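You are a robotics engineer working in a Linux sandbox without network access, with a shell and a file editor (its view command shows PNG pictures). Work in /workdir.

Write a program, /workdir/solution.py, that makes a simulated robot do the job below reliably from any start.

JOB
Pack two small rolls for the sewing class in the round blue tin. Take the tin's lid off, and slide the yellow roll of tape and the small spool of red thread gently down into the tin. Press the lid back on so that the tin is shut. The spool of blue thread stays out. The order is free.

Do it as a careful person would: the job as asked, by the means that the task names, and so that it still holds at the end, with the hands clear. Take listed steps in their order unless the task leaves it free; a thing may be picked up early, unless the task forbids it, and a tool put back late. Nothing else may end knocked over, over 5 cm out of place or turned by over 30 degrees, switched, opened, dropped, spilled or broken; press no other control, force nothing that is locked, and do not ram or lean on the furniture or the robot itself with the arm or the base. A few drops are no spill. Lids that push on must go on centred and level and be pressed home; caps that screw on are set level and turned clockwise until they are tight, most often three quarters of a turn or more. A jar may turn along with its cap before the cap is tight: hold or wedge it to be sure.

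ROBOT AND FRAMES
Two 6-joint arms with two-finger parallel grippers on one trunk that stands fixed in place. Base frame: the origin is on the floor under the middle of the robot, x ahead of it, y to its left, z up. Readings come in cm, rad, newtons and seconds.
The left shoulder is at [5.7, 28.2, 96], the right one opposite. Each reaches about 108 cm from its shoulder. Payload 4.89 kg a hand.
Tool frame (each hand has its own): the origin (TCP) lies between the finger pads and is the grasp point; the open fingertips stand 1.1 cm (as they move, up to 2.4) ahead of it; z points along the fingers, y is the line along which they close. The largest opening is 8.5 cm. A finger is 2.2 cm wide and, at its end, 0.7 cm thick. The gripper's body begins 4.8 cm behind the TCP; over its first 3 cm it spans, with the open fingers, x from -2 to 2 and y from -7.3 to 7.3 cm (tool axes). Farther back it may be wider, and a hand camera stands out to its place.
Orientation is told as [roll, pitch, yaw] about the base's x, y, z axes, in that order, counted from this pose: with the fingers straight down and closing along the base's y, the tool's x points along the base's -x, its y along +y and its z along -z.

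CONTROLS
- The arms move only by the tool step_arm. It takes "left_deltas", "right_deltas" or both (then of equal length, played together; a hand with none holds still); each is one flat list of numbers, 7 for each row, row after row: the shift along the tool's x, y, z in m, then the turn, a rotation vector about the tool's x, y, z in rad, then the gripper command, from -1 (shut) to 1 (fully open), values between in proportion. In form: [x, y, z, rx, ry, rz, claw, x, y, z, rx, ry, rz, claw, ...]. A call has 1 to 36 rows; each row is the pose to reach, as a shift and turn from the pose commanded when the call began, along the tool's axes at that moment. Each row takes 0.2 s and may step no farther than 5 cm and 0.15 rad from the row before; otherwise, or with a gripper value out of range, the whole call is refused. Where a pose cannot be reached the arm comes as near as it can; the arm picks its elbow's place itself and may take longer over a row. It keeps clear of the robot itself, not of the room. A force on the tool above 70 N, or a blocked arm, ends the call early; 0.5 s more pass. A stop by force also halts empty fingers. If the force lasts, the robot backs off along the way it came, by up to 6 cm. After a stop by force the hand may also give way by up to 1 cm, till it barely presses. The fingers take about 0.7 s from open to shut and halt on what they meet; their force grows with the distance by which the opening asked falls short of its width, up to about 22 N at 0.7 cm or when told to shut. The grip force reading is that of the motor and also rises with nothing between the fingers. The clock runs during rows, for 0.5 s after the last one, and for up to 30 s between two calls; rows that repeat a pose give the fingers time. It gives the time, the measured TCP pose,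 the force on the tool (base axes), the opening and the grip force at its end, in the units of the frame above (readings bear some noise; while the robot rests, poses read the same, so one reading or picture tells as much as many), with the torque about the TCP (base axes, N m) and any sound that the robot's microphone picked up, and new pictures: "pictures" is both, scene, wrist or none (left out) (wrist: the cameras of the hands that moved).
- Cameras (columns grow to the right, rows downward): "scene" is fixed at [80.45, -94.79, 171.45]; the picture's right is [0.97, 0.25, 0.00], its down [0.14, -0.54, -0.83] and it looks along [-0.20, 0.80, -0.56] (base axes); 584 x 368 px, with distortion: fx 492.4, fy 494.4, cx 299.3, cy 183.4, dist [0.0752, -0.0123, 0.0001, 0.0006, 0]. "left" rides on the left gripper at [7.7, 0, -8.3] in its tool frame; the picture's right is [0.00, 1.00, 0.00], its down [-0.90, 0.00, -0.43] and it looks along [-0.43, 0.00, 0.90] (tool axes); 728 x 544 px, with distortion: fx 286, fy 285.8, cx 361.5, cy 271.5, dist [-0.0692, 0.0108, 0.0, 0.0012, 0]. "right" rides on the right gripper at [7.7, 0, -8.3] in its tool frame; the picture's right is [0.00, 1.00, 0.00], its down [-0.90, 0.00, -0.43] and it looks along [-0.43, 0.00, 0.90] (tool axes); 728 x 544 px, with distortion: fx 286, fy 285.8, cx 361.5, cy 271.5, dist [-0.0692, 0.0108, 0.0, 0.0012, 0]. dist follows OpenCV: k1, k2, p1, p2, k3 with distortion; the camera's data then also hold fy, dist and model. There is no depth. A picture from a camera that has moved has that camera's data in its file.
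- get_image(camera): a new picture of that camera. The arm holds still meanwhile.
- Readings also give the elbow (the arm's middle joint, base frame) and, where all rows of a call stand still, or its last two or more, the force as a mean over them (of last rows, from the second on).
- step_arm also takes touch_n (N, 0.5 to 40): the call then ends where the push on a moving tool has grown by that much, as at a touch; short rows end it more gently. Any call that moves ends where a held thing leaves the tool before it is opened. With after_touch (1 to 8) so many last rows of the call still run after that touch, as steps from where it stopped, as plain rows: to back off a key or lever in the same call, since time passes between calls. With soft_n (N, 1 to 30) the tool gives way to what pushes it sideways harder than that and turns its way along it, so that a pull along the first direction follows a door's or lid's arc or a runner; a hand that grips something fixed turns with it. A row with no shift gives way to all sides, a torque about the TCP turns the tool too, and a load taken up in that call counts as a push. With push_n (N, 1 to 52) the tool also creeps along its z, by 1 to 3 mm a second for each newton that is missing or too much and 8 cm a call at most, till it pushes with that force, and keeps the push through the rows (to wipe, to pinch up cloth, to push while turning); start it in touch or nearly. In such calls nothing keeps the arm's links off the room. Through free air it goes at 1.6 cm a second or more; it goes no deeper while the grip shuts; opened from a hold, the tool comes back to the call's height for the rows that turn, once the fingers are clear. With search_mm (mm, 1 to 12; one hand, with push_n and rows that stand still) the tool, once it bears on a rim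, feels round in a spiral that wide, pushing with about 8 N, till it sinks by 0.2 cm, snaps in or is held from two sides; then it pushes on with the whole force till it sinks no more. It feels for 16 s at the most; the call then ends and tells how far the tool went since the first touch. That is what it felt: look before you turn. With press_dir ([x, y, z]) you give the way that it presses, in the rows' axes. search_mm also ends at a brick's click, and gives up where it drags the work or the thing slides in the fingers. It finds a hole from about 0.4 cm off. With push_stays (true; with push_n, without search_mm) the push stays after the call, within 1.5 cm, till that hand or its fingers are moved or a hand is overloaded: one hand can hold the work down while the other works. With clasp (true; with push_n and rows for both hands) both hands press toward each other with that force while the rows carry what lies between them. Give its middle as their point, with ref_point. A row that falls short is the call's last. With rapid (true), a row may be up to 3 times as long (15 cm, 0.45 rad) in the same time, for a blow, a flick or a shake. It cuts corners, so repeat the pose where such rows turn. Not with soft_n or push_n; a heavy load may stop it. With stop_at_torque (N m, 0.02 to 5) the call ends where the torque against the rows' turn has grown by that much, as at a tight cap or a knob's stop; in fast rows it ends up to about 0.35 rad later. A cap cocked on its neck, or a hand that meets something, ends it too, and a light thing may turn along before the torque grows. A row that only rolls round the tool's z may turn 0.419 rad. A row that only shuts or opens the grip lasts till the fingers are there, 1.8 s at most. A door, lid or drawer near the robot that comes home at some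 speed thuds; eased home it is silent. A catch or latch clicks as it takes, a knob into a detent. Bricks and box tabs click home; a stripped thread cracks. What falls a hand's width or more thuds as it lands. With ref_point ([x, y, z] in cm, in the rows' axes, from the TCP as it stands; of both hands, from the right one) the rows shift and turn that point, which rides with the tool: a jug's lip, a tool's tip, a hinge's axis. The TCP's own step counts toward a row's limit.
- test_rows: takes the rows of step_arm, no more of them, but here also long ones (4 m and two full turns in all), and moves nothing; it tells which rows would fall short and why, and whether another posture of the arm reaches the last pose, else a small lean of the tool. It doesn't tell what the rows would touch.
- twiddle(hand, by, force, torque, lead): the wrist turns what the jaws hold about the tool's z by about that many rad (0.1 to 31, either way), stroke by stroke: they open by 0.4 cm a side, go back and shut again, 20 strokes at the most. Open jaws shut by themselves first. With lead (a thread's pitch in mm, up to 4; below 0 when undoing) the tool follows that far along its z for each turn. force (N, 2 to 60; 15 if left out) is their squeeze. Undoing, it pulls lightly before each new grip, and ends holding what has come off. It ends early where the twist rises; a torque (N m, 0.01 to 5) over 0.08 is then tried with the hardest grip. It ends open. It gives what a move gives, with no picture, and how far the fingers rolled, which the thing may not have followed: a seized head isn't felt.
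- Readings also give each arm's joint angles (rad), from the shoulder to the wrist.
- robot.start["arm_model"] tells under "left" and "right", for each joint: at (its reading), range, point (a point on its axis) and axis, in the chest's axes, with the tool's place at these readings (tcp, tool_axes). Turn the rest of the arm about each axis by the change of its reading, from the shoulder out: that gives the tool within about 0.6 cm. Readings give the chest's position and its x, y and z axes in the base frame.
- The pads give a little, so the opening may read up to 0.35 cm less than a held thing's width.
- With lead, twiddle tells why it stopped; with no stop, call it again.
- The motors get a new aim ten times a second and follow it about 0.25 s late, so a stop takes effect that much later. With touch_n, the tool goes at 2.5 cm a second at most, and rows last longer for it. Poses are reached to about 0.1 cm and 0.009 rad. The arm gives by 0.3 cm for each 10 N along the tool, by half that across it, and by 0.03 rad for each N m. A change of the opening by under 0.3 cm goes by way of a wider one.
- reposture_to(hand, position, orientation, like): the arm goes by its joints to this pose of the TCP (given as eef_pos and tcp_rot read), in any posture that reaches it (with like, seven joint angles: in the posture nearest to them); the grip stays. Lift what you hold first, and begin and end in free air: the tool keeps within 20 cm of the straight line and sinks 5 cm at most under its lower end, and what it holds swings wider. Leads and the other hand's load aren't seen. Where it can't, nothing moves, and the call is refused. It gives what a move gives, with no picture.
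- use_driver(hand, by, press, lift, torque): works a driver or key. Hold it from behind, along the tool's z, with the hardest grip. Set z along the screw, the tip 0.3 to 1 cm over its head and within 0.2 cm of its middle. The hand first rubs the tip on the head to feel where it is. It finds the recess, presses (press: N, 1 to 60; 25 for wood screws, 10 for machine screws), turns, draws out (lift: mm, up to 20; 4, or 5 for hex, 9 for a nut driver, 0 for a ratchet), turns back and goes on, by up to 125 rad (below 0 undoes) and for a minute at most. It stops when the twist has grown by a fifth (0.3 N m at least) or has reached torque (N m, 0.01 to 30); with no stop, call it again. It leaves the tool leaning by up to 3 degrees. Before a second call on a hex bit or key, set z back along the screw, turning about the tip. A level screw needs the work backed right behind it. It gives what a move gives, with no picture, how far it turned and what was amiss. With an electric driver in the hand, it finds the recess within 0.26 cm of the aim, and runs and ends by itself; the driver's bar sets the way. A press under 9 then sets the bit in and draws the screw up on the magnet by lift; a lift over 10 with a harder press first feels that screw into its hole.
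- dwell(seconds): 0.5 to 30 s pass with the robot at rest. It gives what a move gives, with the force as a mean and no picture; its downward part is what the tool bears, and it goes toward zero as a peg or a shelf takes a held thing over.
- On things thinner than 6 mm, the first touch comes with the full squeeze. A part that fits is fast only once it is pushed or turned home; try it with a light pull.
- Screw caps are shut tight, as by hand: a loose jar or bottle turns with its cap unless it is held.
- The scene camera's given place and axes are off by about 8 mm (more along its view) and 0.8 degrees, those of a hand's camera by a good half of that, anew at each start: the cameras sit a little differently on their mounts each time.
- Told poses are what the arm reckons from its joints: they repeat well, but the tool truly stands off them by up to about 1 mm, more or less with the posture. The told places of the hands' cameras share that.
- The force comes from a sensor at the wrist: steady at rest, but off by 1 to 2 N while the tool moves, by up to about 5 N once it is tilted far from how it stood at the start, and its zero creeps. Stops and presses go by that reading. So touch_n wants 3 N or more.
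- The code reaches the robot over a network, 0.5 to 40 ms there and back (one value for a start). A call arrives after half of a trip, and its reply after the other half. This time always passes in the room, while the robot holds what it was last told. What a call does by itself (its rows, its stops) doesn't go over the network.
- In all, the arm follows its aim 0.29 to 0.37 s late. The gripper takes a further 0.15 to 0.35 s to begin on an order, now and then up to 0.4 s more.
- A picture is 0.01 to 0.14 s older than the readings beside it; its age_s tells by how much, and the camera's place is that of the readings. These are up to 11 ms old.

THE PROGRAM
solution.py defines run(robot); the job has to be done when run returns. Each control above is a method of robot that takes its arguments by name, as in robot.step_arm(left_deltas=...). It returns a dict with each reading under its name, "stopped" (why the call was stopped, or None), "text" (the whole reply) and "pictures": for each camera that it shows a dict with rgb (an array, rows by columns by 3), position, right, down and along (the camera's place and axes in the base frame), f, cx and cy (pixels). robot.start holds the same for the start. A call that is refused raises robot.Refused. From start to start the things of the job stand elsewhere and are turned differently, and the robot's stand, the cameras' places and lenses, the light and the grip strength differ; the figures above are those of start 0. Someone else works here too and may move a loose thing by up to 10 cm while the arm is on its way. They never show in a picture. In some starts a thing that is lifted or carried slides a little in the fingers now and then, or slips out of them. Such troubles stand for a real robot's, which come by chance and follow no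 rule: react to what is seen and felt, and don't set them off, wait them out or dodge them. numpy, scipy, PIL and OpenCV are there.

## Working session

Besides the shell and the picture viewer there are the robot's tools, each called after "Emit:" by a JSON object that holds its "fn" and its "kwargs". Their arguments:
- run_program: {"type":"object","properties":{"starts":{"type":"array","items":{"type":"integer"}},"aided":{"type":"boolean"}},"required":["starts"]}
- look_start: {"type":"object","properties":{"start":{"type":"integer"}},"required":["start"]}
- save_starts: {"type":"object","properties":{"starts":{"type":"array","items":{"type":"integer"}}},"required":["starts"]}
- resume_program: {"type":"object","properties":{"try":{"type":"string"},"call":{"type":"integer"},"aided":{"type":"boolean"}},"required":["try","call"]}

Start 0 reads:
time_s: 0.0
left_eef_pos: [48.75, 27.62, 125.39]
left_tcp_rot: [0.0, 0.0, 0.0]
left_force: [0.0, 0.0, 0.0]
left_torque: [0.0, 0.0, 0.0]
left_width: 8.52
left_finger_force: 0.0
left_joint angles: [0.023, -0.105, 0.0, 1.382, 1.278, 1.571, 0.023]
left_elbow: [1.51, 41.4, 138.31]
right_eef_pos: [35.94, -14.65, 127.03]
right_tcp_rot: [0.003, 0.0, 0.0]
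right_force: [0.0, 0.0, 0.0]
right_torque: [0.0, 0.0, 0.0]
right_width: 8.52
right_finger_force: 0.1
right_joint angles: [0.401, -0.202, 0.0, 1.419, 1.218, 1.567, 0.401]
right_elbow: [-2.1, -44.71, 137.57]
chest position: [-0.0, -0.0, 96.01]
chest axes: [[1.0, 0.0, 0.0], [0.0, 1.0, 0.0], [0.0, 0.0, 1.0]]
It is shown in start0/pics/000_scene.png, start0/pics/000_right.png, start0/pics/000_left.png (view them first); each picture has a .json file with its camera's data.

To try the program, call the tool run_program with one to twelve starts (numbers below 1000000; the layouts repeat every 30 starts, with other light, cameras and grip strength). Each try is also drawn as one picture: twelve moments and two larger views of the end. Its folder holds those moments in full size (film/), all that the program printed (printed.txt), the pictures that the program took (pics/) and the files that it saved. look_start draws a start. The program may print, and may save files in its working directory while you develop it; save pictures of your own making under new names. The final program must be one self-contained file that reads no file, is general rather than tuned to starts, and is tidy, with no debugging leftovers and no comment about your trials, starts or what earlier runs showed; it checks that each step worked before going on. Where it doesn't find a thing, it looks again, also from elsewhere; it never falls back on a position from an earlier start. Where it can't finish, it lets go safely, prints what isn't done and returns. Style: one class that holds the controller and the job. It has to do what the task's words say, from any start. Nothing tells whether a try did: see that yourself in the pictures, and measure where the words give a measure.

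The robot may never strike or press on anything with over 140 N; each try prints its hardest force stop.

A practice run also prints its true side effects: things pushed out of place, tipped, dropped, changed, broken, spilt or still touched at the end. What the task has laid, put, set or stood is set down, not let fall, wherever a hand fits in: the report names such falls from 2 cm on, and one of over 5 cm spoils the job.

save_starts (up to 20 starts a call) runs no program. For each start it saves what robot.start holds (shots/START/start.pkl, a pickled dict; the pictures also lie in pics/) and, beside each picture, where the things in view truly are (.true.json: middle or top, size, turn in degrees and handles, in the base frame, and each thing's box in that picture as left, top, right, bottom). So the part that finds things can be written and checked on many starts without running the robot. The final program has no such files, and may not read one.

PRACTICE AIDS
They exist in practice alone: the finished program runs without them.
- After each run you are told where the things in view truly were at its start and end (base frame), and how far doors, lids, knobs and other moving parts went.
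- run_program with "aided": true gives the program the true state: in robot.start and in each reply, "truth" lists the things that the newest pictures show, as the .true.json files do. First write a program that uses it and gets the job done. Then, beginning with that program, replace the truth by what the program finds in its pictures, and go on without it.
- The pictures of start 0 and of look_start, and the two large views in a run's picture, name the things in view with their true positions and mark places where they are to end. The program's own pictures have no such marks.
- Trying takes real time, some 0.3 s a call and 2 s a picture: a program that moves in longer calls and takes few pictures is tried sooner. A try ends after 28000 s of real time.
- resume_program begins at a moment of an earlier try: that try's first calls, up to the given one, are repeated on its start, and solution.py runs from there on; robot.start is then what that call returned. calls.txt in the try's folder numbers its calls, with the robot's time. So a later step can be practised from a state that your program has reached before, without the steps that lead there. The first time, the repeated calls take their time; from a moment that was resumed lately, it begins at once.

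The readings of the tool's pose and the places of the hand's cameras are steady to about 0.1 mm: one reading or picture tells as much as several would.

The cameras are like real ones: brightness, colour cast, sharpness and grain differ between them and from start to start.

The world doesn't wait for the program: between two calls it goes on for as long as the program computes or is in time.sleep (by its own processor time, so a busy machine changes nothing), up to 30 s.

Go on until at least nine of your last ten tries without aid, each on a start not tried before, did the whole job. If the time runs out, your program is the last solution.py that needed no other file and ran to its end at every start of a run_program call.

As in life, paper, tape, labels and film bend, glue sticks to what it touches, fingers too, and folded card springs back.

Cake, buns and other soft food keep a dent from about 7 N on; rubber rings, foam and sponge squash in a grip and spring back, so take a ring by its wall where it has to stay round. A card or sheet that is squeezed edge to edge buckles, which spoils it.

```bash
cd /workdir; ls -laR . | head -50; cat start0/pics/*.json; nproc; free -g; python3 -c "import cv2, scipy, numpy; print(cv2.__version__, scipy.__version__, numpy.__version__)"
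```

```text
.:
total 16
drwxr-xr-x  4 agent agent 4096 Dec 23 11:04 .
drwxr-xr-x 22 root  root  4096 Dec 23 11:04 ..
drwxr-xr-x  2 agent agent 4096 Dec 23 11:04 pics
drwxr-xr-x  3 agent agent 4096 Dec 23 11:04 start0

./pics:
total 8
drwxr-xr-x 2 agent agent 4096 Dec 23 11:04 .
drwxr-xr-x 4 agent agent 4096 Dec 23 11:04 ..

./start0:
total 12
drwxr-xr-x 3 agent agent 4096 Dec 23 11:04 .
drwxr-xr-x 4 agent agent 4096 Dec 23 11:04 ..
drwxr-xr-x 2 agent agent 4096 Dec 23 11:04 pics

./start0/pics:
total 1360
drwxr-xr-x 2 agent agent   4096 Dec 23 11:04 .
drwxr-xr-x 3 agent agent   4096 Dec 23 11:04 ..
-rw-r--r-- 1 agent agent    265 Jan  1  1970 000_left.json
-rw-r--r-- 1 agent agent 566799 Jan  1  1970 000_left.png
-rw-r--r-- 1 agent agent    266 Jan  1  1970 000_right.json
-rw-r--r-- 1 agent agent 462093 Jan  1  1970 000_right.png
-rw-r--r-- 1 agent agent    273 Jan  1  1970 000_scene.json
-rw-r--r-- 1 agent agent 337993 Jan  1  1970 000_scene.png
{"position": [41.06, 27.7, 133.82], "right": [0.0011, 1.0, 0.0004], "down": [0.9017, -0.0012, 0.4322], "along": [0.4322, -0.0, -0.9017], "f": 286.0, "cx": 361.5, "cy": 271.5, "fy": 285.8, "dist": [-0.0692, 0.0108, 0.0, 0.0012, 0], "model": "radial", "age_s": 0.028}{"position": [28.26, -14.74, 135.21], "right": [0.0011, 1.0, 0.0034], "down": [0.902, -0.0024, 0.4317], "along": [0.4317, 0.0025, -0.902], "f": 286.0, "cx": 361.5, "cy": 271.5, "fy": 285.8, "dist": [-0.0692, 0.0108, 0.0, 0.0012, 0], "model": "radial", "age_s": 0.04}{"position": [80.45, -94.79, 171.45], "right": [0.9691, 0.2466, 0.0], "down": [0.1379, -0.5419, -0.829], "along": [-0.2044, 0.8034, -0.5592], "f": 492.4, "cx": 299.3, "cy": 183.4, "fy": 494.4, "dist": [0.0752, -0.0123, 0.0001, 0.0006, 0], "model": "radial", "age_s": 0.043}2
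               total        used        free      shared  buff/cache   available
Mem:               3           0           3           0           0           3
Swap:              0           0           0
4.12.0 1.16.1 2.3.5
```

View /workdir/start0/pics/000_scene.png

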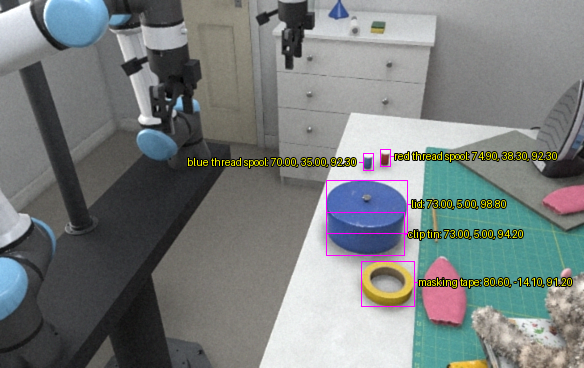

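View /workdir/start0/pics/000_right.png

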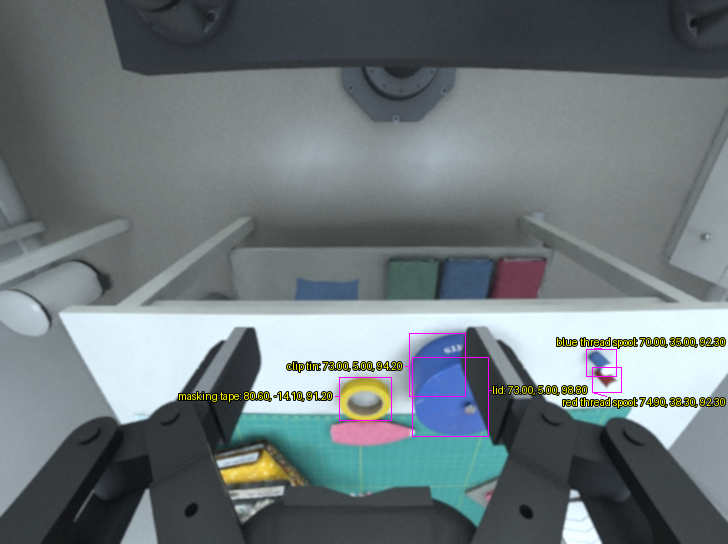

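View /workdir/start0/pics/000_left.png

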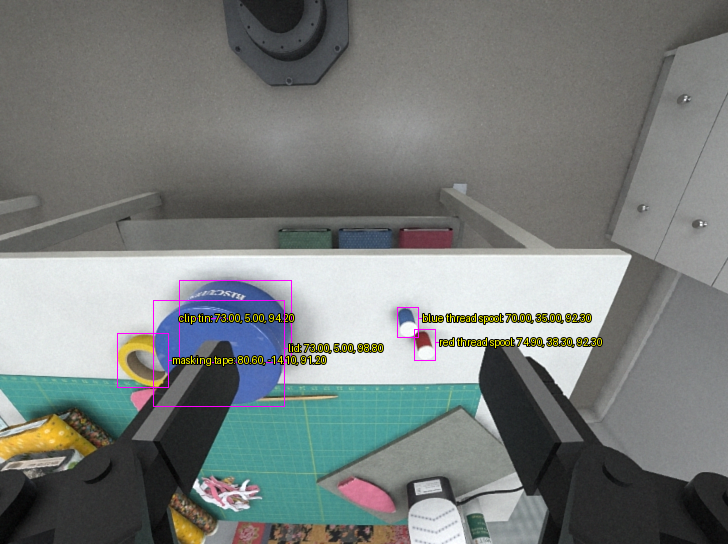

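Emit:
{"fn": "save_starts", "kwargs": {"starts": [0,1,2,3,4,5,6,7,8,9,10,11,12,13,14,15,16,17,18,19]}}

```text
shots/0: start.pkl, pics/000_scene.true.json, pics/000_right.true.json, pics/000_left.true.json
shots/1: start.pkl, pics/000_scene.true.json, pics/000_right.true.json, pics/000_left.true.json
shots/2: start.pkl, pics/000_scene.true.json, pics/000_right.true.json, pics/000_left.true.json
shots/3: start.pkl, pics/000_scene.true.json, pics/000_right.true.json, pics/000_left.true.json
shots/4: start.pkl, pics/000_scene.true.json, pics/000_right.true.json, pics/000_left.true.json
shots/5: start.pkl, pics/000_scene.true.json, pics/000_right.true.json, pics/000_left.true.json
shots/6: start.pkl, pics/000_scene.true.json, pics/000_right.true.json, pics/000_left.true.json
shots/7: start.pkl, pics/000_scene.true.json, pics/000_right.true.json, pics/000_left.true.json
shots/8: start.pkl, pics/000_scene.true.json, pics/000_right.true.json, pics/000_left.true.json
shots/9: start.pkl, pics/000_scene.true.json, pics/000_right.true.json, pics/000_left.true.json
shots/10: start.pkl, pics/000_scene.true.json, pics/000_right.true.json, pics/000_left.true.json
shots/11: start.pkl, pics/000_scene.true.json, pics/000_right.true.json, pics/000_left.true.json
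shots/12: start.pkl, pics/000_scene.true.json, pics/000_right.true.json, pics/000_left.true.json
shots/13: start.pkl, pics/000_scene.true.json, pics/000_right.true.json, pics/000_left.true.json
shots/14: start.pkl, pics/000_scene.true.json, pics/000_right.true.json, pics/000_left.true.json
shots/15: start.pkl, pics/000_scene.true.json, pics/000_right.true.json, pics/000_left.true.json
shots/16: start.pkl, pics/000_scene.true.json, pics/000_right.true.json, pics/000_left.true.json
shots/17: start.pkl, pics/000_scene.true.json, pics/000_right.true.json, pics/000_left.true.json
shots/18: start.pkl, pics/000_scene.true.json, pics/000_right.true.json, pics/000_left.true.json
shots/19: start.pkl, pics/000_scene.true.json, pics/000_right.true.json, pics/000_left.true.json
```

```bash
cd /workdir; cat shots/0/pics/000_scene.true.json; echo; ls shots/0/pics; python3 -c "
import pickle
s=pickle.load(open('shots/0/start.pkl','rb'))
for k,v in s.items():
    if k=='pictures':
        for c,p in v.items(): print(c,{a:(b if a!='rgb' else b.shape) for a,b in p.items()})
    else: print(k,repr(v))
"
```

```text
{"time_s": 0.0, "things": [{"name": "clip tin", "centre": [73.0, 5.0, 94.2], "size": [19.6, 19.6, 8.5], "yaw": -90.0, "tilt": 0, "foot_top_z": [90.0, 98.5], "box": [326, 212, 404, 255]}, {"name": "masking tape", "centre": [80.6, -14.1, 91.2], "size": [11.2, 11.2, 2.5], "yaw": 175.0, "tilt": 0, "foot_top_z": [90.0, 92.5], "box": [361, 261, 414, 306]}, {"name": "red thread spool", "centre": [74.9, 38.3, 92.3], "size": [2.8, 2.8, 4.6], "yaw": 109.0, "tilt": 0, "foot_top_z": [90.0, 94.6], "box": [380, 149, 390, 166]}, {"name": "blue thread spool", "centre": [70.0, 35.0, 92.3], "size": [2.8, 2.8, 4.6], "yaw": -90.0, "tilt": 0, "foot_top_z": [90.0, 94.6], "box": [363, 153, 373, 170]},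 {"name": "lid", "centre": [73.0, 5.0, 98.8], "size": [20.2, 20.2, 3.4], "yaw": -90.0, "tilt": 0, "foot_top_z": [97.1, 100.5], "handles": [[73.0, 5.0, 100.0]], "box": [326, 180, 407, 233]}]}
000_left.json
000_left.png
000_left.true.json
000_right.json
000_right.png
000_right.true.json
000_scene.json
000_scene.png
000_scene.true.json
stopped None
text 'time_s: 0.0\nleft_eef_pos: [48.75, 27.62, 125.39]\nleft_tcp_rot: [0.0, 0.0, 0.0]\nleft_force: [0.0, 0.0, 0.0]\nleft_torque: [0.0, 0.0, 0.0]\nleft_width: 8.52\nleft_finger_force: 0.0\nleft_joint angles: [0.023, -0.105, 0.0, 1.382, 1.278, 1.571, 0.023]\nleft_elbow: [1.51, 41.4, 138.31]\nright_eef_pos: [35.94, -14.65, 127.03]\nright_tcp_rot: [0.003, 0.0, 0.0]\nright_force: [0.0, 0.0, 0.0]\nright_torque: [0.0, 0.0, 0.0]\nright_width: 8.52\nright_finger_force: 0.1\nright_joint angles: [0.401, -0.202, 0.0, 1.419, 1.218, 1.567, 0.401]\nright_elbow: [-2.1, -44.71, 137.57]\nchest position: [-0.0, -0.0, 96.01]\nchest axes: [[1.0, 0.0, 0.0], [0.0, 1.0, 0.0], [0.0, 0.0, 1.0]]'
time_s 0.0
left_eef_pos [48.75, 27.62, 125.39]
left_tcp_rot [0.0, 0.0, 0.0]
left_force [0.0, 0.0, 0.0]
left_torque [0.0, 0.0, 0.0]
left_width 8.52
left_finger_force 0.0
left_joint angles [0.023, -0.105, 0.0, 1.382, 1.278, 1.571, 0.023]
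left_elbow [1.51, 41.4, 138.31]
right_eef_pos [35.94, -14.65, 127.03]
right_tcp_rot [0.003, 0.0, 0.0]
right_force [0.0, 0.0, 0.0]
right_torque [0.0, 0.0, 0.0]
right_width 8.52
right_finger_force 0.1
right_joint angles [0.401, -0.202, 0.0, 1.419, 1.218, 1.567, 0.401]
right_elbow [-2.1, -44.71, 137.57]
chest position [-0.0, -0.0, 96.01]
chest axes [[1.0, 0.0, 0.0], [0.0, 1.0, 0.0], [0.0, 0.0, 1.0]]
scene {'position': array([ 80.45, -94.79, 171.45]), 'right': array([0.9691, 0.2466, 0.    ]), 'down': array([ 0.1379, -0.5419, -0.829 ]), 'along': array([-0.2044,  0.8034, -0.5592]), 'f': 492.4, 'cx': 299.3, 'cy': 183.4, 'fy': 494.4, 'dist': array([ 0.0752, -0.0123,  0.0001,  0.0006,  0.    ]), 'model': 'radial', 'age_s': 0.043, 'rgb': (368, 584, 3)}
right {'position': array([ 28.26, -14.74, 135.21]), 'right': array([0.0011, 1.    , 0.0034]), 'down': array([ 0.902 , -0.0024,  0.4317]), 'along': array([ 0.4317,  0.0025, -0.902 ]), 'f': 286.0, 'cx': 361.5, 'cy': 271.5, 'fy': 285.8, 'dist': array([-0.0692,  0.0108,  0.    ,  0.0012,  0.    ]), 'model': 'radial', 'age_s': 0.04, 'rgb': (544, 728, 3)}
left {'position': array([ 41.06,  27.7 , 133.82]), 'right': array([1.1e-03, 1.0e+00, 4.0e-04]), 'down': array([ 0.9017, -0.0012,  0.4322]), 'along': array([ 0.4322, -0.    , -0.9017]), 'f': 286.0, 'cx': 361.5, 'cy': 271.5, 'fy': 285.8, 'dist': array([-0.0692,  0.0108,  0.    ,  0.0012,  0.    ]), 'model': 'radial', 'age_s': 0.028, 'rgb': (544, 728, 3)}
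arm_model {'left': {'at': [0.02269, -0.10489, 0.0, 1.38213, 1.27776, 1.57045, 0.02286], 'range': [[-2.96706, 2.96706], [-1.65806, 1.95477], [0.0, 0.0], [0.03491, 2.86234], [-1.15192, 4.76475], [-2.96706, 2.96706], [-3.05433, 3.05433]], 'point': [[6.0, 42.0, 0.0], [5.69, 28.2, 0.0], [5.69, 28.2, 0.0], [1.54, 41.4, 42.27], [39.05, 40.55, 53.6], [38.77, 27.85, 53.6], [48.77, 27.62, 43.61]], 'axis': [[0.0, 0.0, -1.0], [0.0226, 0.9997, 0.0], [0.0, 0.0, 0.0], [0.0226, 0.9997, 0.0], [-0.0226, -0.9997, 0.0], [0.9997, -0.0226, 0.0004], [-0.0003, 0.0004, 1.0]], 'slides': [False, False, False, False, False, False, False], 'tcp': [48.77, 27.62, 29.4], 'tool_axes': [[-1.0, -0.0002, -0.0003], [-0.0002, 1.0, -0.0004], [0.0003, -0.0004, -1.0]]}, 'right': {'at': [0.40212, -0.20176, 0.0, 1.41878, 1.21754, 1.568, 0.40195], 'range': [[-2.96706, 2.96706], [-1.65806, 1.95477], [0.0, 0.0], [0.03491, 2.86234], [-1.15192, 4.76475], [-2.96706, 2.96706], [-3.05433, 3.05433]], 'point': [[6.0, -42.0, 0.0], [0.6, -29.3, 0.0], [0.6, -29.3, 0.0], [-2.11, -44.69, 41.64], [31.73, -30.3, 55.22], [26.76, -18.61, 55.22], [35.95, -14.67, 45.23]], 'axis': [[0.0, 0.0, 1.0], [-0.3914, 0.9202, 0.0], [0.0, 0.0, 0.0], [-0.3914, 0.9202, 0.0], [0.3914, -0.9202, 0.0], [-0.9202, -0.3914, -0.0005], [-0.0006, 0.0028, -1.0]], 'slides': [False, False, False, False, False, False, False], 'tcp': [35.94, -14.63, 31.02], 'tool_axes': [[-1.0, -0.0001, 0.0006], [-0.0001, 1.0, 0.0028], [-0.0006, 0.0028, -1.0]]}}
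```

```bash
cd /workdir; python3 -c "
import pickle,json
for i in range(20):
    s=pickle.load(open(f'shots/{i}/start.pkl','rb'))
    print(i,s['left_eef_pos'],s['right_eef_pos'],s['left_tcp_rot'],s['right_tcp_rot'],s['pictures']['scene']['position'],s['chest position'] if 'chest position' in s else '')
    t=json.load(open(f'shots/{i}/pics/000_scene.true.json'))
    print(json.dumps(t)[:1500])
" | cut -c1-1200 | head -12
```

```text
0 [48.75, 27.62, 125.39] [35.94, -14.65, 127.03] [0.0, 0.0, 0.0] [0.003, 0.0, 0.0] [ 80.45 -94.79 171.45] [-0.0, -0.0, 96.01]
{"time_s": 0.0, "things": [{"name": "clip tin", "centre": [73.0, 5.0, 94.2], "size": [19.6, 19.6, 8.5], "yaw": -90.0, "tilt": 0, "foot_top_z": [90.0, 98.5], "box": [326, 212, 404, 255]}, {"name": "masking tape", "centre": [80.6, -14.1, 91.2], "size": [11.2, 11.2, 2.5], "yaw": 175.0, "tilt": 0, "foot_top_z": [90.0, 92.5], "box": [361, 261, 414, 306]}, {"name": "red thread spool", "centre": [74.9, 38.3, 92.3], "size": [2.8, 2.8, 4.6], "yaw": 109.0, "tilt": 0, "foot_top_z": [90.0, 94.6], "box": [380, 149, 390, 166]}, {"name": "blue thread spool", "centre": [70.0, 35.0, 92.3], "size": [2.8, 2.8, 4.6], "yaw": -90.0, "tilt": 0, "foot_top_z": [90.0, 94.6], "box": [363, 153, 373, 170]}, {"name": "lid", "centre": [73.0, 5.0, 98.8], "size": [20.2, 20.2, 3.4], "yaw": -90.0, "tilt": 0, "foot_top_z": [97.1, 100.5], "handles": [[73.0, 5.0, 100.0]], "box": [326, 180, 407, 233]}]}
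1 [35.14, 16.54, 129.1] [45.21, -14.24, 123.42] [0.0, 0.0, 0.002] [0.0, 0.0, 0.0] [ 89.31  51.15 176.66] [-0.0, -0.01, 95.99]
{"time_s": 0.0, "things": [{"name": "clip tin", "centre": [78.0, 5.0, 94.2], "size": [19.6, 19.6, 8.5], "yaw": -90.0, "tilt": 0, "foot_top_z": [90.0, 98.5], "box": [198, 226, 279, 273]}, {"name": "masking tape", "centre": [77.9, -26.4, 91.2], "size": [11.2, 11.2, 2.5], "yaw": 132.0, "tilt": 0, "foot_top_z": [90.0, 92.5], "box": [165, 130, 208, 167]}, {"name": "red thread spool", "centre": [81.5, 29.1, 92.3], "size": [2.8, 2.8, 4.6], "yaw": 43.0, "tilt": 0, "foot_top_z": [90.0, 94.6], "box": [268, 316, 282, 336]}]}
2 [40.95, 23.9, 126.09] [37.33, -10.58, 124.65] [0.0, 0.0, 0.0] [0.0, 0.0, 0.0] [131.45 -35.04 155.11] [0.02, 0.02, 95.99]
{"time_s": 0.0, "things": [{"name": "clip tin", "centre": [73.0, 0.0, 94.2], "size": [19.6, 19.6, 8.5], "yaw": -90.0, "tilt": 0, "foot_top_z": [90.0, 98.5], "box": [246, 220, 326, 262]}, {"name": "masking tape", "centre": [77.9, -23.7, 91.2], "size": [11.2, 11.2, 2.5], "yaw": -134.0, "tilt": 0, "foot_top_z": [90.0, 92.5], "box": [176, 262, 232, 313]}, {"name": "red thread spool", "centre": [72.0, 41.1, 92.3], "size": [2.8, 2.8, 4.6], "yaw": -70.0, "tilt": 0, "foot_top_z": [90.0, 94.6], "box": [394, 163, 405, 181]}, {"name": "blue thread spool", "centre": [70.0, 30.0, 92.3], "size": [2.8, 2.8, 4.6], "yaw": -90.0, "tilt": 0, "foot_top_z": [90.0, 94.6], "box": [361, 172, 373, 191]}]}
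3 [42.99, 20.06, 126.29] [50.71, -23.99, 119.78] [0.0, -0.002, -0.002] [-0.002, -0.002, 0.0] [ 91.38 -58.03 185.33] [0.0, -0.01, 95.98]
{"time_s": 0.0, "things": [{"name": "clip tin", "centre": [78.0, 0.0, 94.2], "size": [19.6, 19.6, 8.5], "yaw": -90.0, "tilt": 0, "foot_top_z": [90.0, 98.5], "box": [320, 180, 371, 209]}, {"name": "masking tape", "centre": [77.2, -42.8, 91.2], "size": [11.2, 11.2, 2.5], "yaw": 40.0, "tilt": 0, "foot_top_z": [90.0, 92.5], "box": [268, 265, 303, 305]}, {"name": "red thread spool", "centre": [67.7, 25.0, 92.3], "size": [2.8, 2.8, 4.6], "yaw": -118.0, "tilt": 0, "foot_top_z": [90.0, 94.6], "box": [345, 122, 353, 135]}, {"name": "lid", "centre": [78.0, 0.0, 98.8], "size": [20.2, 20.2, 3.4], "yaw": -90.0, "tilt": 0, "foot_top_z": [97.1, 100.5], "handles": [[78.0, 0.0, 100.0]], "box": [320, 151, 376, 200]}]}
4 [43.61, 18.64, 124.21] [44.44, -16.45, 124.8] [0.0, 0.0, 0.0] [0.0, 0.0, 0.0] [118.47  11.63 174.82] [-0.01, -0.01, 95.98]
{"time_s": 0.0, "things": [{"name": "clip tin", "centre": [78.0, 5.0, 94.2], "size": [19.6, 19.6, 8.5], "yaw": -90.0, "tilt": 0, "foot_top_z": [90.0, 98.5], "box": [288, 308, 391, 364]}, {"name": "masking tape", "centre": [84.9, -27.0, 91.2], "size": [11.2, 11.2, 2.5], "yaw": -93.0, "tilt": 0, "foot_top_z": [90.0, 92.5], "box": [140, 262, 202, 321]}, {"name": "red thread spool", "centre": [70.4, 18.0, 92.3], "size": [2.8, 2.8, 4.6], "yaw": -20.0, "tilt": 0, "foot_top_z": [90.0, 94.6], "box": [407, 279, 427, 305]}, {"name": "lid", "centre": [78.0, 5.0, 98.8], "size": [20.2, 20.2, 3.4], "yaw": -90.0, "tilt": 0, "foot_top_z": [97.1, 100.5], "handles": [[78.0, 5.0, 100.0]], "box": [286, 242, 399, 350]}]}
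5 [45.09, 14.64, 119.71] [43.31, -19.3, 126.73] [0.0, 0.0, 0.0] [0.0, 0.0, 0.0] [106.67  43.96 163.02] [-0.01, -0.01, 95.99]
{"time_s": 0.0, "things": [{"name": "clip tin", "centre": [73.0, -5.0, 94.2], "size": [19.6, 19.6, 8.5], "yaw": -90.0, "tilt": 0, "foot_top_z": [90.0, 98.5], "box": [207, 217, 287, 263]}, {"name": "masking tape", "centre": [68.3, -27.9, 91.2], "size": [11.2, 11.2, 2.5], "yaw": -107.0, "tilt": 0, "foot_top_z": [90.0, 92.5], "box": [186, 159, 228, 192]}, {"name": "red thread spool", "centre": [78.8, 27.0, 92.3], "size": [2.8, 2.8, 4.6], "yaw": 97.0, "tilt": 0, "foot_top_z": [90.0, 94.6], "box": [326, 316, 342, 341]}, {"name": "blue thread spool", "centre": [70.0, 25.0, 92.3], "size": [2.8, 2.8, 4.6], "yaw": -90.0, "tilt": 0, "foot_top_z": [90.0, 94.6], "box": [345, 279, 360, 303]}, {"name": "lid", "centre": [73.0, -5.0, 98.8], "size": [20.2, 20.2, 3.4], "yaw": -90.0, "tilt": 0, "foot_top_z": [97.1, 100.5], "handles": [[73.0, -5.0, 100.0]], "box": [202, 179, 287, 246]}]}Exception ignored on flushing sys.stdout:
BrokenPipeError: [Errno 32] Broken pipe
```

```bash
cd /workdir; cat > summ.py <<'E'
import pickle,json,glob,cv2,numpy as np
for i in range(20):
    s=pickle.load(open(f'shots/{i}/start.pkl','rb'))
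    d={}
    for c in ['scene','left','right']:
        for t in json.load(open(f'shots/{i}/pics/000_{c}.true.json'))['things']:
            d.setdefault(t['name'],[t,''])[1]+=c[0]
    print(i,' | '.join(f"{k[:6]} {v[0]['centre']} {v[0]['size'][1:]} {v[1]}" for k,v in sorted(d.items())))
for c in ['scene','left','right']:
  for k in range(2):
    ims=[cv2.imread(f'shots/{i}/pics/000_{c}.png') for i in range(k*10,k*10+10)]
    ims=[cv2.putText(im,str(k*10+j),(5,25),0,1,(0,0,255),2) for j,im in enumerate(ims)]
    ims=[cv2.resize(im,(584,368) if c=='scene' else (546,408)) for im in ims]
    ims+= [ims[0]*0]*2
    cv2.imwrite(f'pics/m_{c}{k}.png',np.vstack([np.hstack(ims[j*3:j*3+3]) for j in range(4)]))
E
python3 summ.py
```

```text
0 blue t [70.0, 35.0, 92.3] [2.8, 4.6] slr | clip t [73.0, 5.0, 94.2] [19.6, 8.5] slr | lid [73.0, 5.0, 98.8] [20.2, 3.4] slr | maskin [80.6, -14.1, 91.2] [11.2, 2.5] slr | red th [74.9, 38.3, 92.3] [2.8, 4.6] slr
1 clip t [78.0, 5.0, 94.2] [19.6, 8.5] slr | maskin [77.9, -26.4, 91.2] [11.2, 2.5] slr | red th [81.5, 29.1, 92.3] [2.8, 4.6] slr
2 blue t [70.0, 30.0, 92.3] [2.8, 4.6] slr | clip t [73.0, 0.0, 94.2] [19.6, 8.5] slr | maskin [77.9, -23.7, 91.2] [11.2, 2.5] slr | red th [72.0, 41.1, 92.3] [2.8, 4.6] slr
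3 clip t [78.0, 0.0, 94.2] [19.6, 8.5] slr | lid [78.0, 0.0, 98.8] [20.2, 3.4] slr | maskin [77.2, -42.8, 91.2] [11.2, 2.5] slr | red th [67.7, 25.0, 92.3] [2.8, 4.6] slr
4 clip t [78.0, 5.0, 94.2] [19.6, 8.5] slr | lid [78.0, 5.0, 98.8] [20.2, 3.4] slr | maskin [84.9, -27.0, 91.2] [11.2, 2.5] slr | red th [70.4, 18.0, 92.3] [2.8, 4.6] slr
5 blue t [70.0, 25.0, 92.3] [2.8, 4.6] slr | clip t [73.0, -5.0, 94.2] [19.6, 8.5] slr | lid [73.0, -5.0, 98.8] [20.2, 3.4] slr | maskin [68.3, -27.9, 91.2] [11.2, 2.5] slr | red th [78.8, 27.0, 92.3] [2.8, 4.6] slr
6 blue t [70.0, 35.0, 92.3] [2.8, 4.6] slr | clip t [73.0, 5.0, 94.2] [19.6, 8.5] slr | lid [73.0, 5.0, 98.8] [20.2, 3.4] slr | maskin [72.9, -17.4, 91.2] [11.2, 2.5] slr | red th [65.1, 20.3, 92.3] [2.8, 4.6] slr
7 clip t [78.0, 5.0, 94.2] [19.6, 8.5] slr | lid [78.0, 5.0, 98.8] [20.2, 3.4] slr | maskin [82.4, -42.3, 91.2] [11.2, 2.5] slr | red th [86.1, 19.6, 92.3] [2.8, 4.6] slr
8 clip t [78.0, 0.0, 94.2] [19.6, 8.5] slr | maskin [82.1, -32.3, 91.2] [11.2, 2.5] slr | red th [79.9, 25.2, 92.3] [2.8, 4.6] slr
9 clip t [78.0, 0.0, 94.2] [19.6, 8.5] slr | maskin [77.2, -45.1, 91.2] [11.2, 2.5] slr | red th [76.8, 41.3, 92.3] [2.8, 4.6] slr
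10 blue t [75.0, 35.0, 92.3] [2.8, 4.6] slr | clip t [78.0, 5.0, 94.2] [19.6, 8.5] slr | lid [78.0, 5.0, 98.8] [20.2, 3.4] slr | maskin [70.3, -25.7, 91.2] [11.2, 2.5] slr | red th [69.5, 23.0, 92.3] [2.8, 4.6] slr
11 clip t [73.0, -5.0, 94.2] [19.6, 8.5] slr | lid [73.0, -5.0, 98.8] [20.2, 3.4] slr | maskin [69.1, -37.4, 91.2] [11.2, 2.5] slr | red th [61.0, 19.4, 92.3] [2.8, 4.6] slr
12 blue t [70.0, 35.0, 92.3] [2.8, 4.6] slr | clip t [73.0, 5.0, 94.2] [19.6, 8.5] slr | lid [73.0, 5.0, 98.8] [20.2, 3.4] slr | maskin [76.9, -32.0, 91.2] [11.2, 2.5] slr | red th [80.2, 31.4, 92.3] [2.8, 4.6] slr
13 blue t [70.0, 30.0, 92.3] [2.8, 4.6] slr | clip t [73.0, 0.0, 94.2] [19.6, 8.5] slr | lid [73.0, 0.0, 98.8] [20.2, 3.4] slr | maskin [67.6, -42.7, 91.2] [11.2, 2.5] slr | red th [77.6, 29.3, 92.3] [2.8, 4.6] slr
14 clip t [78.0, 5.0, 94.2] [19.6, 8.5] slr | maskin [71.0, -26.8, 91.2] [11.2, 2.5] slr | red th [67.6, 32.0, 92.3] [2.8, 4.6] slr
15 blue t [75.0, 35.0, 92.3] [2.8, 4.6] slr | clip t [78.0, 5.0, 94.2] [19.6, 8.5] slr | lid [78.0, 5.0, 98.8] [20.2, 3.4] slr | maskin [80.3, -26.3, 91.2] [11.2, 2.5] slr | red th [65.7, 40.1, 92.3] [2.8, 4.6] slr
16 blue t [70.0, 30.0, 92.3] [2.8, 4.6] slr | clip t [73.0, 0.0, 94.2] [19.6, 8.5] slr | lid [73.0, 0.0, 98.8] [20.2, 3.4] slr | maskin [69.5, -25.3, 91.2] [11.2, 2.5] slr | red th [77.9, 40.1, 92.3] [2.8, 4.6] slr
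17 clip t [78.0, -5.0, 94.2] [19.6, 8.5] slr | lid [78.0, -5.0, 98.8] [20.2, 3.4] slr | maskin [83.4, -23.4, 91.2] [11.2, 2.5] slr | red th [86.2, 24.4, 92.3] [2.8, 4.6] slr
18 clip t [78.0, -5.0, 94.2] [19.6, 8.5] slr | lid [78.0, -5.0, 98.8] [20.2, 3.4] slr | maskin [71.6, -49.7, 91.2] [11.2, 2.5] slr | red th [79.2, 12.5, 92.3] [2.8, 4.6] slr
19 clip t [73.0, -5.0, 94.2] [19.6, 8.5] slr | lid [73.0, -5.0, 98.8] [20.2, 3.4] slr | maskin [71.1, -41.2, 91.2] [11.2, 2.5] slr | red th [65.6, 33.2, 92.3] [2.8, 4.6] slr
```

View /workdir/pics/m_scene0.png

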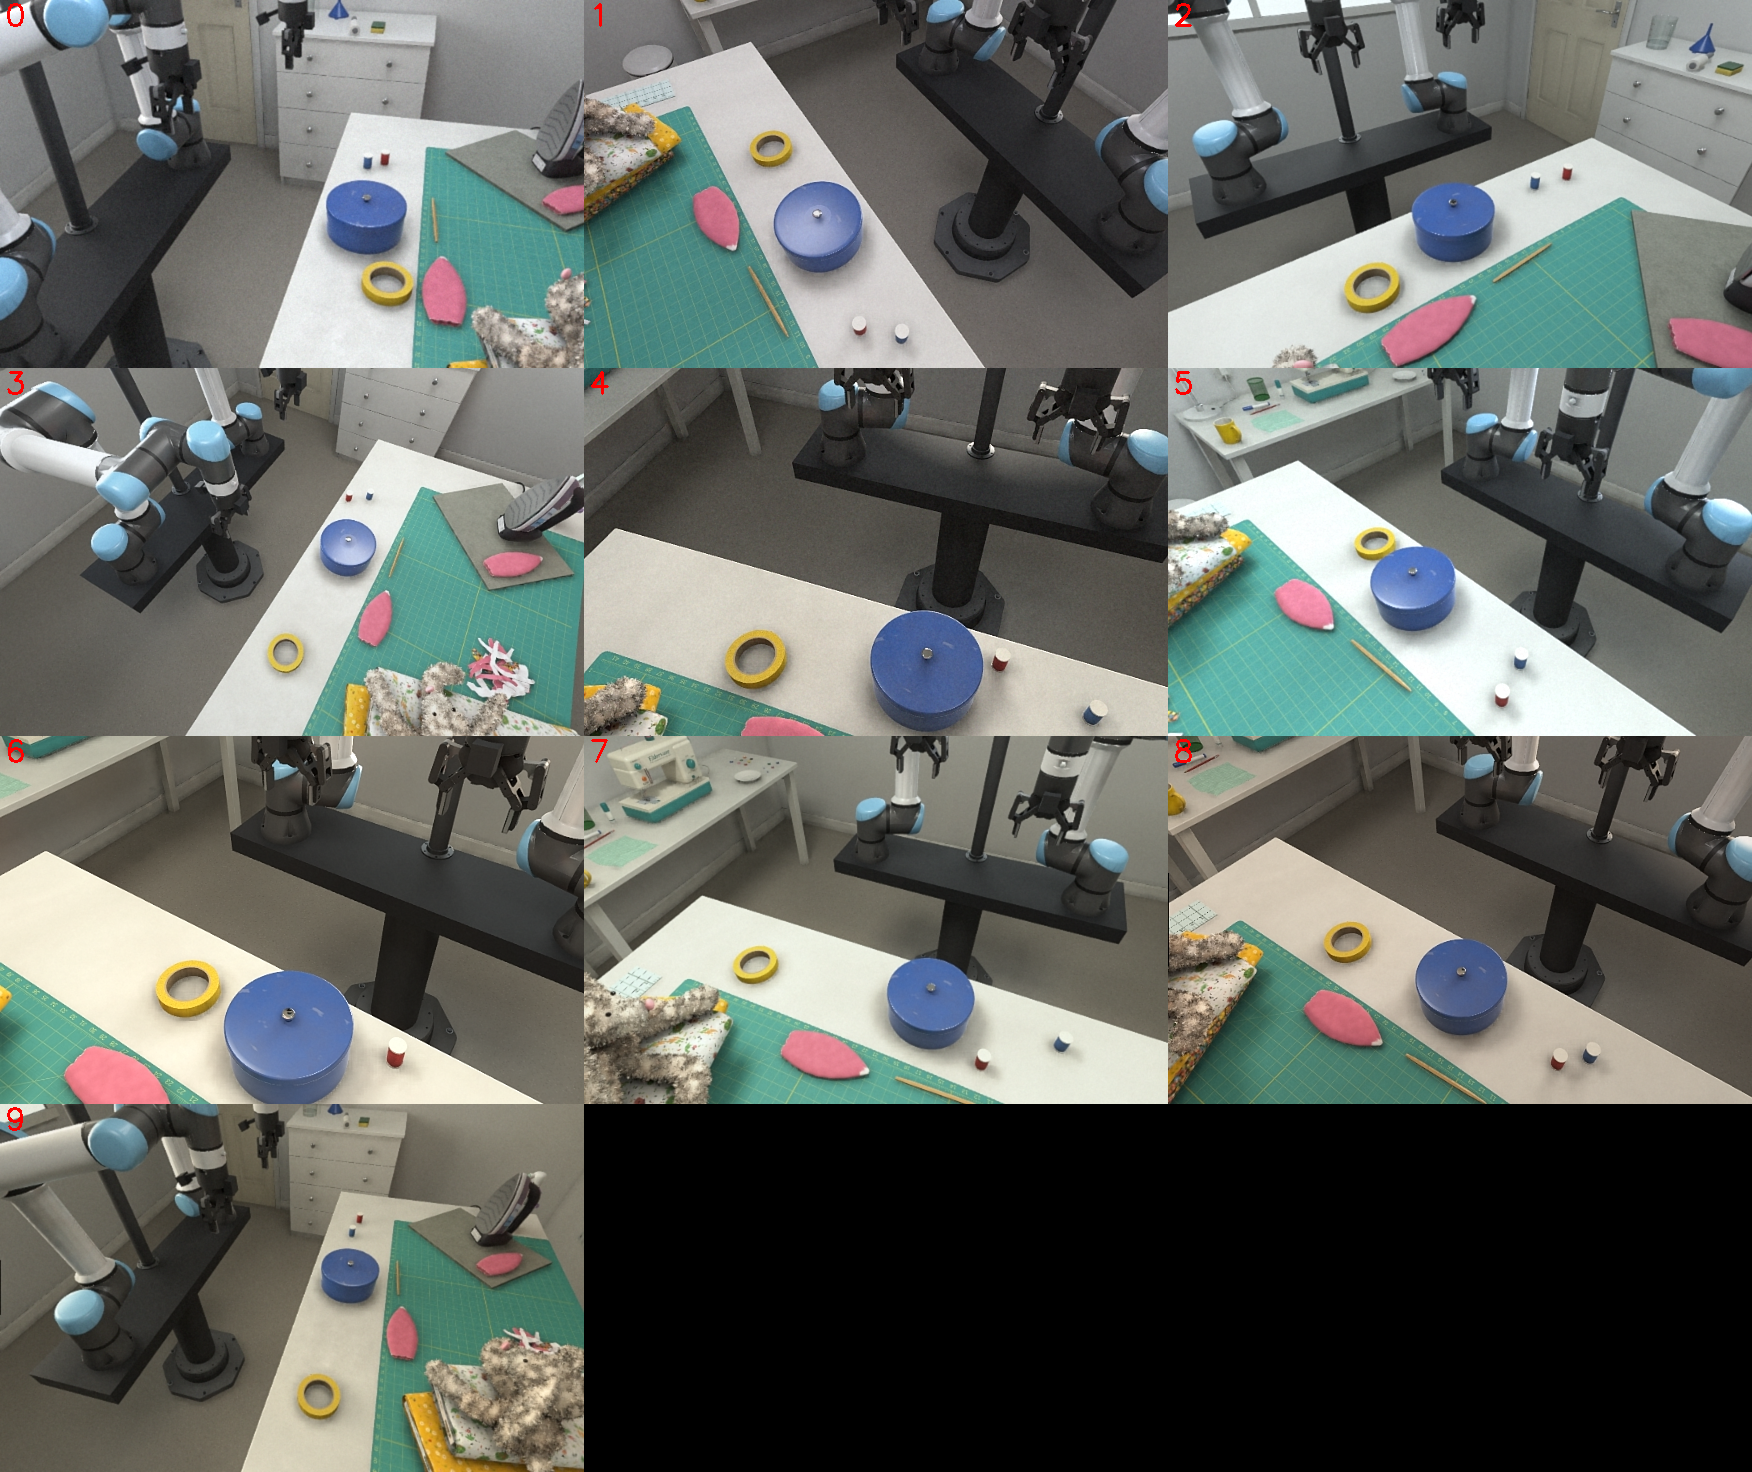

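View /workdir/pics/m_left1.png

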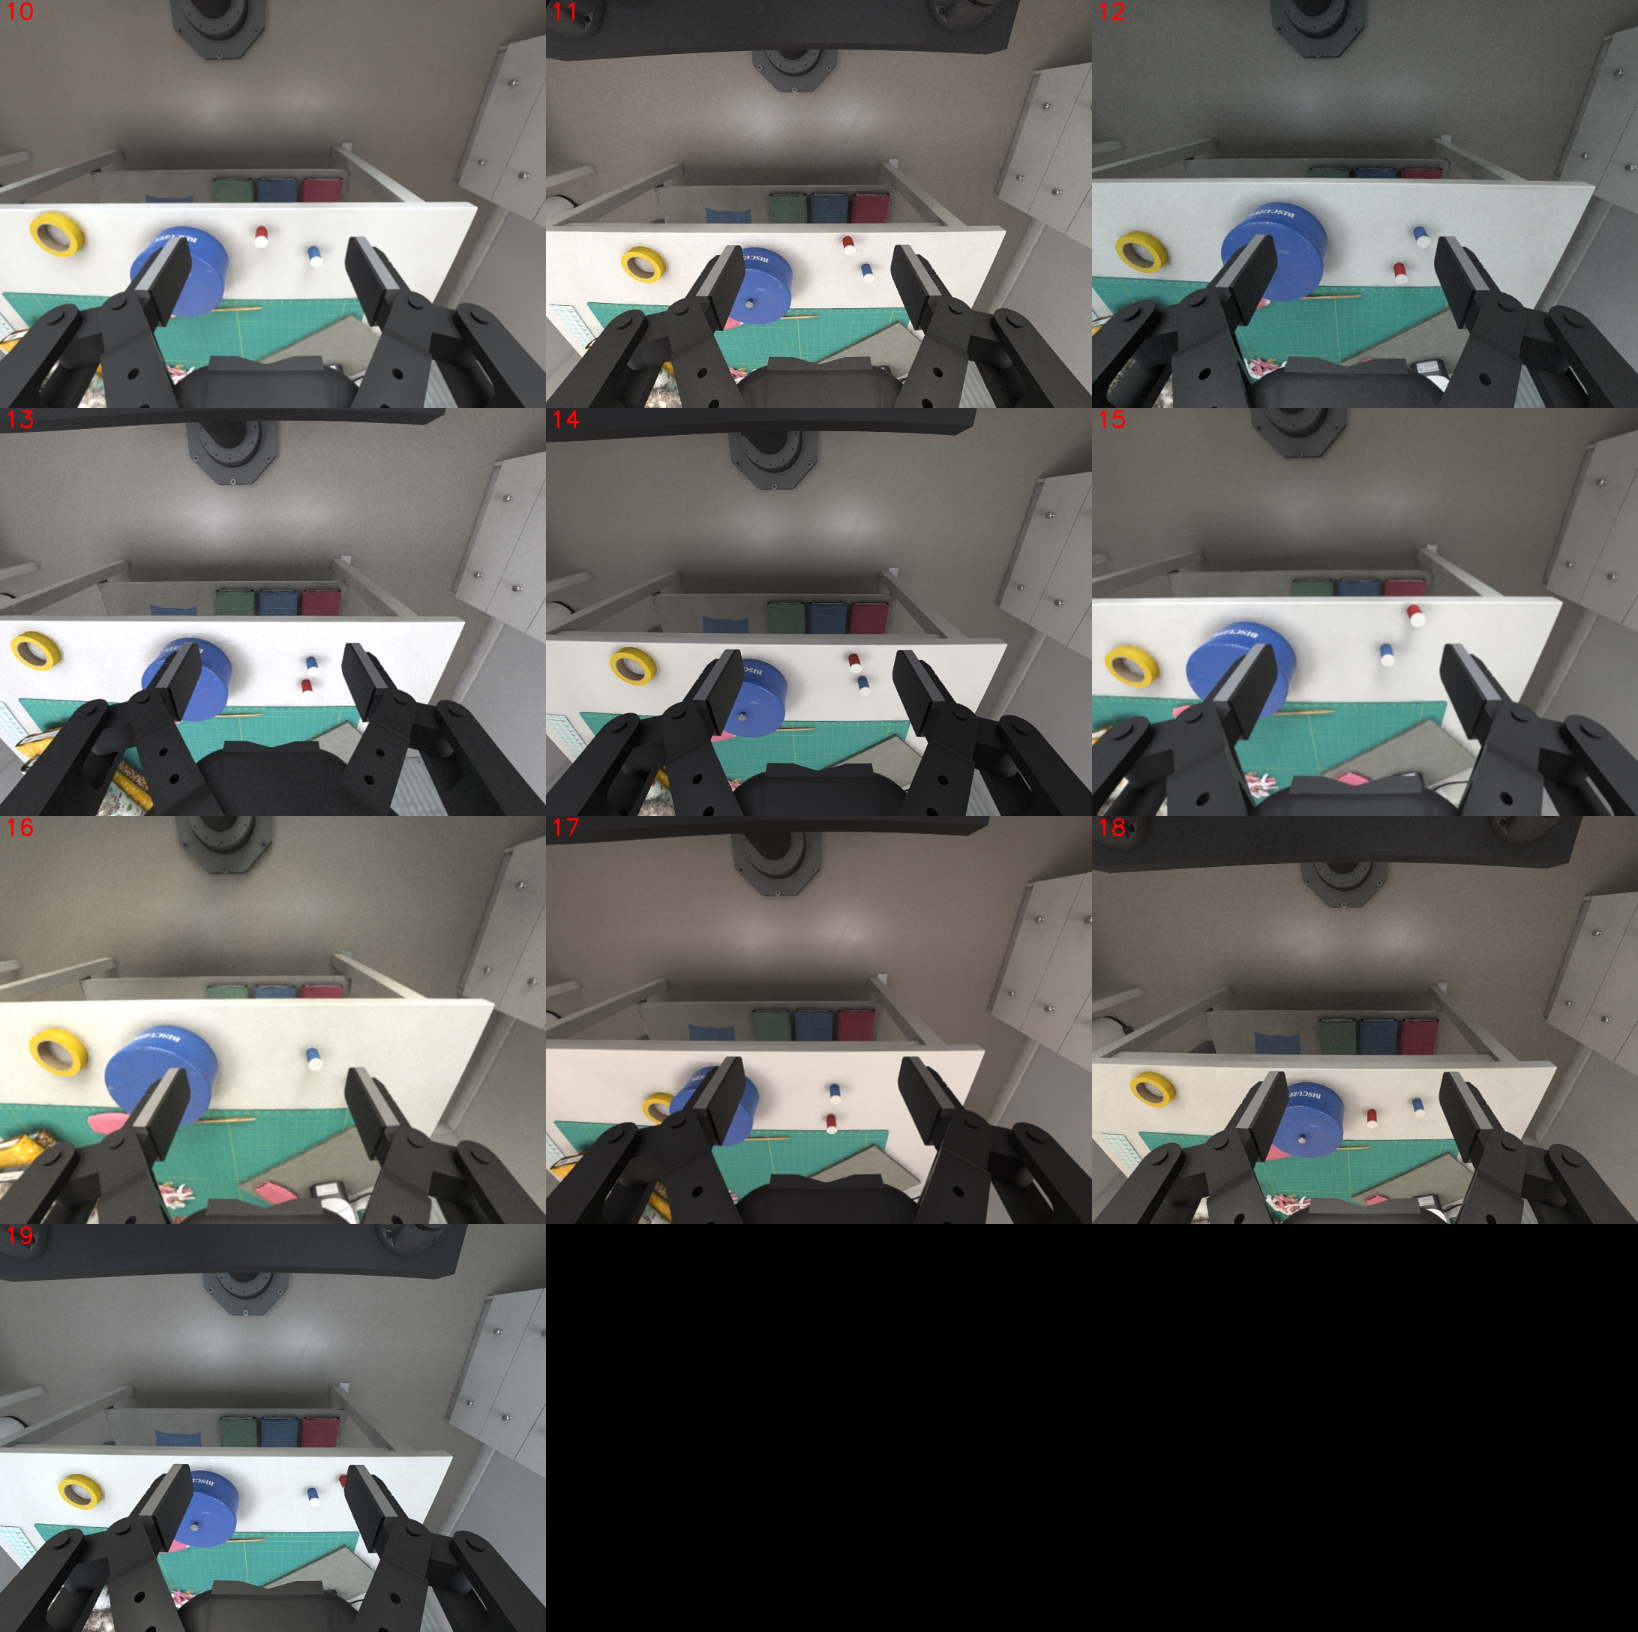

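```bash
cd /workdir; mkdir -p dev; cat > dev/base.py <<'E'
import numpy as np, cv2, pickle
from scipy.spatial.transform import Rotation as Rot
DOWN = np.diag([-1.0, 1.0, -1.0])
class B:
    def __init__(s, robot):
        s.r = robot; s.o = robot.start; s.claw = {h: 1.0 for h in ('left', 'right')}; s.n = 0
        s.truth = {}
        s.upd(robot.start)
    def upd(s, o):
        t = o.get('truth')
        if t is None: return
        if isinstance(t, dict): t = t.get('things', t)
        for x in t: s.truth[x['name']] = x
    def pos(s, h): return np.array(s.o[h + '_eef_pos'], float)
    def rot(s, h): return Rot.from_euler('xyz', s.o[h + '_tcp_rot']).as_matrix() @ DOWN
    def R(s, yaw=0, pitch=0, roll=0): return Rot.from_euler('xyz', [roll, pitch, yaw]).as_matrix() @ DOWN
    def rows(s, h, p, R, step, n=None):
        p0, R0 = s.pos(h), s.rot(h)
        d = R0.T @ (np.array(p, float) - p0) if p is not None else np.zeros(3)
        rv = Rot.from_matrix(R0.T @ R).as_rotvec() if R is not None else np.zeros(3)
        n = n or int(max(1, np.ceil(np.linalg.norm(d) / step), np.ceil(np.linalg.norm(rv) / .13)))
        return [[*(d * k / n / 100), *(rv * k / n), s.claw[h]] for k in range(1, n + 1)]
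    def go(s, h, p=None, R=None, step=4, width=None, hold=0, tag='', **kw):
        if width is not None: s.claw[h] = float(np.clip(width / 4.25 - 1, -1, 1))
        rows = s.rows(h, p, R, step); rows += [rows[-1]] * hold
        s.o = s.r.step_arm(**{h + '_deltas': [float(v) for r in rows for v in r]}, **kw)
        s.upd(s.o); s.show(h, tag)
        return s.o
    def show(s, h, tag=''):
        o = s.o
        print(tag, h, 't', o['time_s'], o[h + '_eef_pos'], o[h + '_tcp_rot'], 'F', o[h + '_force'], 'T', o[h + '_torque'], 'w', o[h + '_width'], o[h + '_finger_force'], o['stopped'], {k: v for k, v in o.items() if 'sound' in k or 'heard' in k})
    def pic(s, c, name):
        o = s.r.get_image(camera=c); s.upd(o)
        pickle.dump(dict(pic=o['pictures'][c], cam=c, state={k: v for k, v in s.o.items() if k != 'pictures'}, truth=dict(s.truth)), open(f'{name}.pkl', 'wb'))
        return o
    def tr(s, *names):
        for n in names or s.truth:
            t = s.truth[n]; print('   TRUE', n, t['centre'], t['tilt'], t['foot_top_z'], t['yaw'])
E
cat > dev/e1.py <<'E'
def run(robot):
    b = B(robot)
    print(robot.start['truth'])
    tin = np.array(b.truth['clip tin']['centre'][:2]); tape = np.array(b.truth['masking tape']['centre'][:2]); sp = np.array(b.truth['red thread spool']['centre'][:2])
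    b.go('left', [*sp, 106], b.R()); o = b.pic('left', 'sp0'); print(o['text'], o.keys())
    b.go('left', [55, 35, 120], b.R())
    b.go('right', [*tape, 110], b.R()); b.pic('right', 'tape0')
    print(b.o['text'], b.o.keys())
    b.go('right', [*(tin + [5, 0]), 112], b.R()); b.pic('right', 'tin0')
    b.go('right', [*tin, 103], b.R(), width=4); b.pic('right', 'tin1')
    b.go('right', [*tin, 99], b.R(), touch_n=4, step=.5); print(b.o['text'])
    b.go('right', b.pos('right') + [0, 0, .5], b.R())
    b.go('right', width=0, hold=1); b.pic('right', 'tin2')
    for k in range(8):
        b.go('right', b.pos('right') + [0, 0, .4], hold=2, pictures='scene'); b.tr('clip tin', 'lid')
    print(b.o['text'])
E
cat dev/base.py dev/e1.py > solution.py
```

```text
(no output)
```

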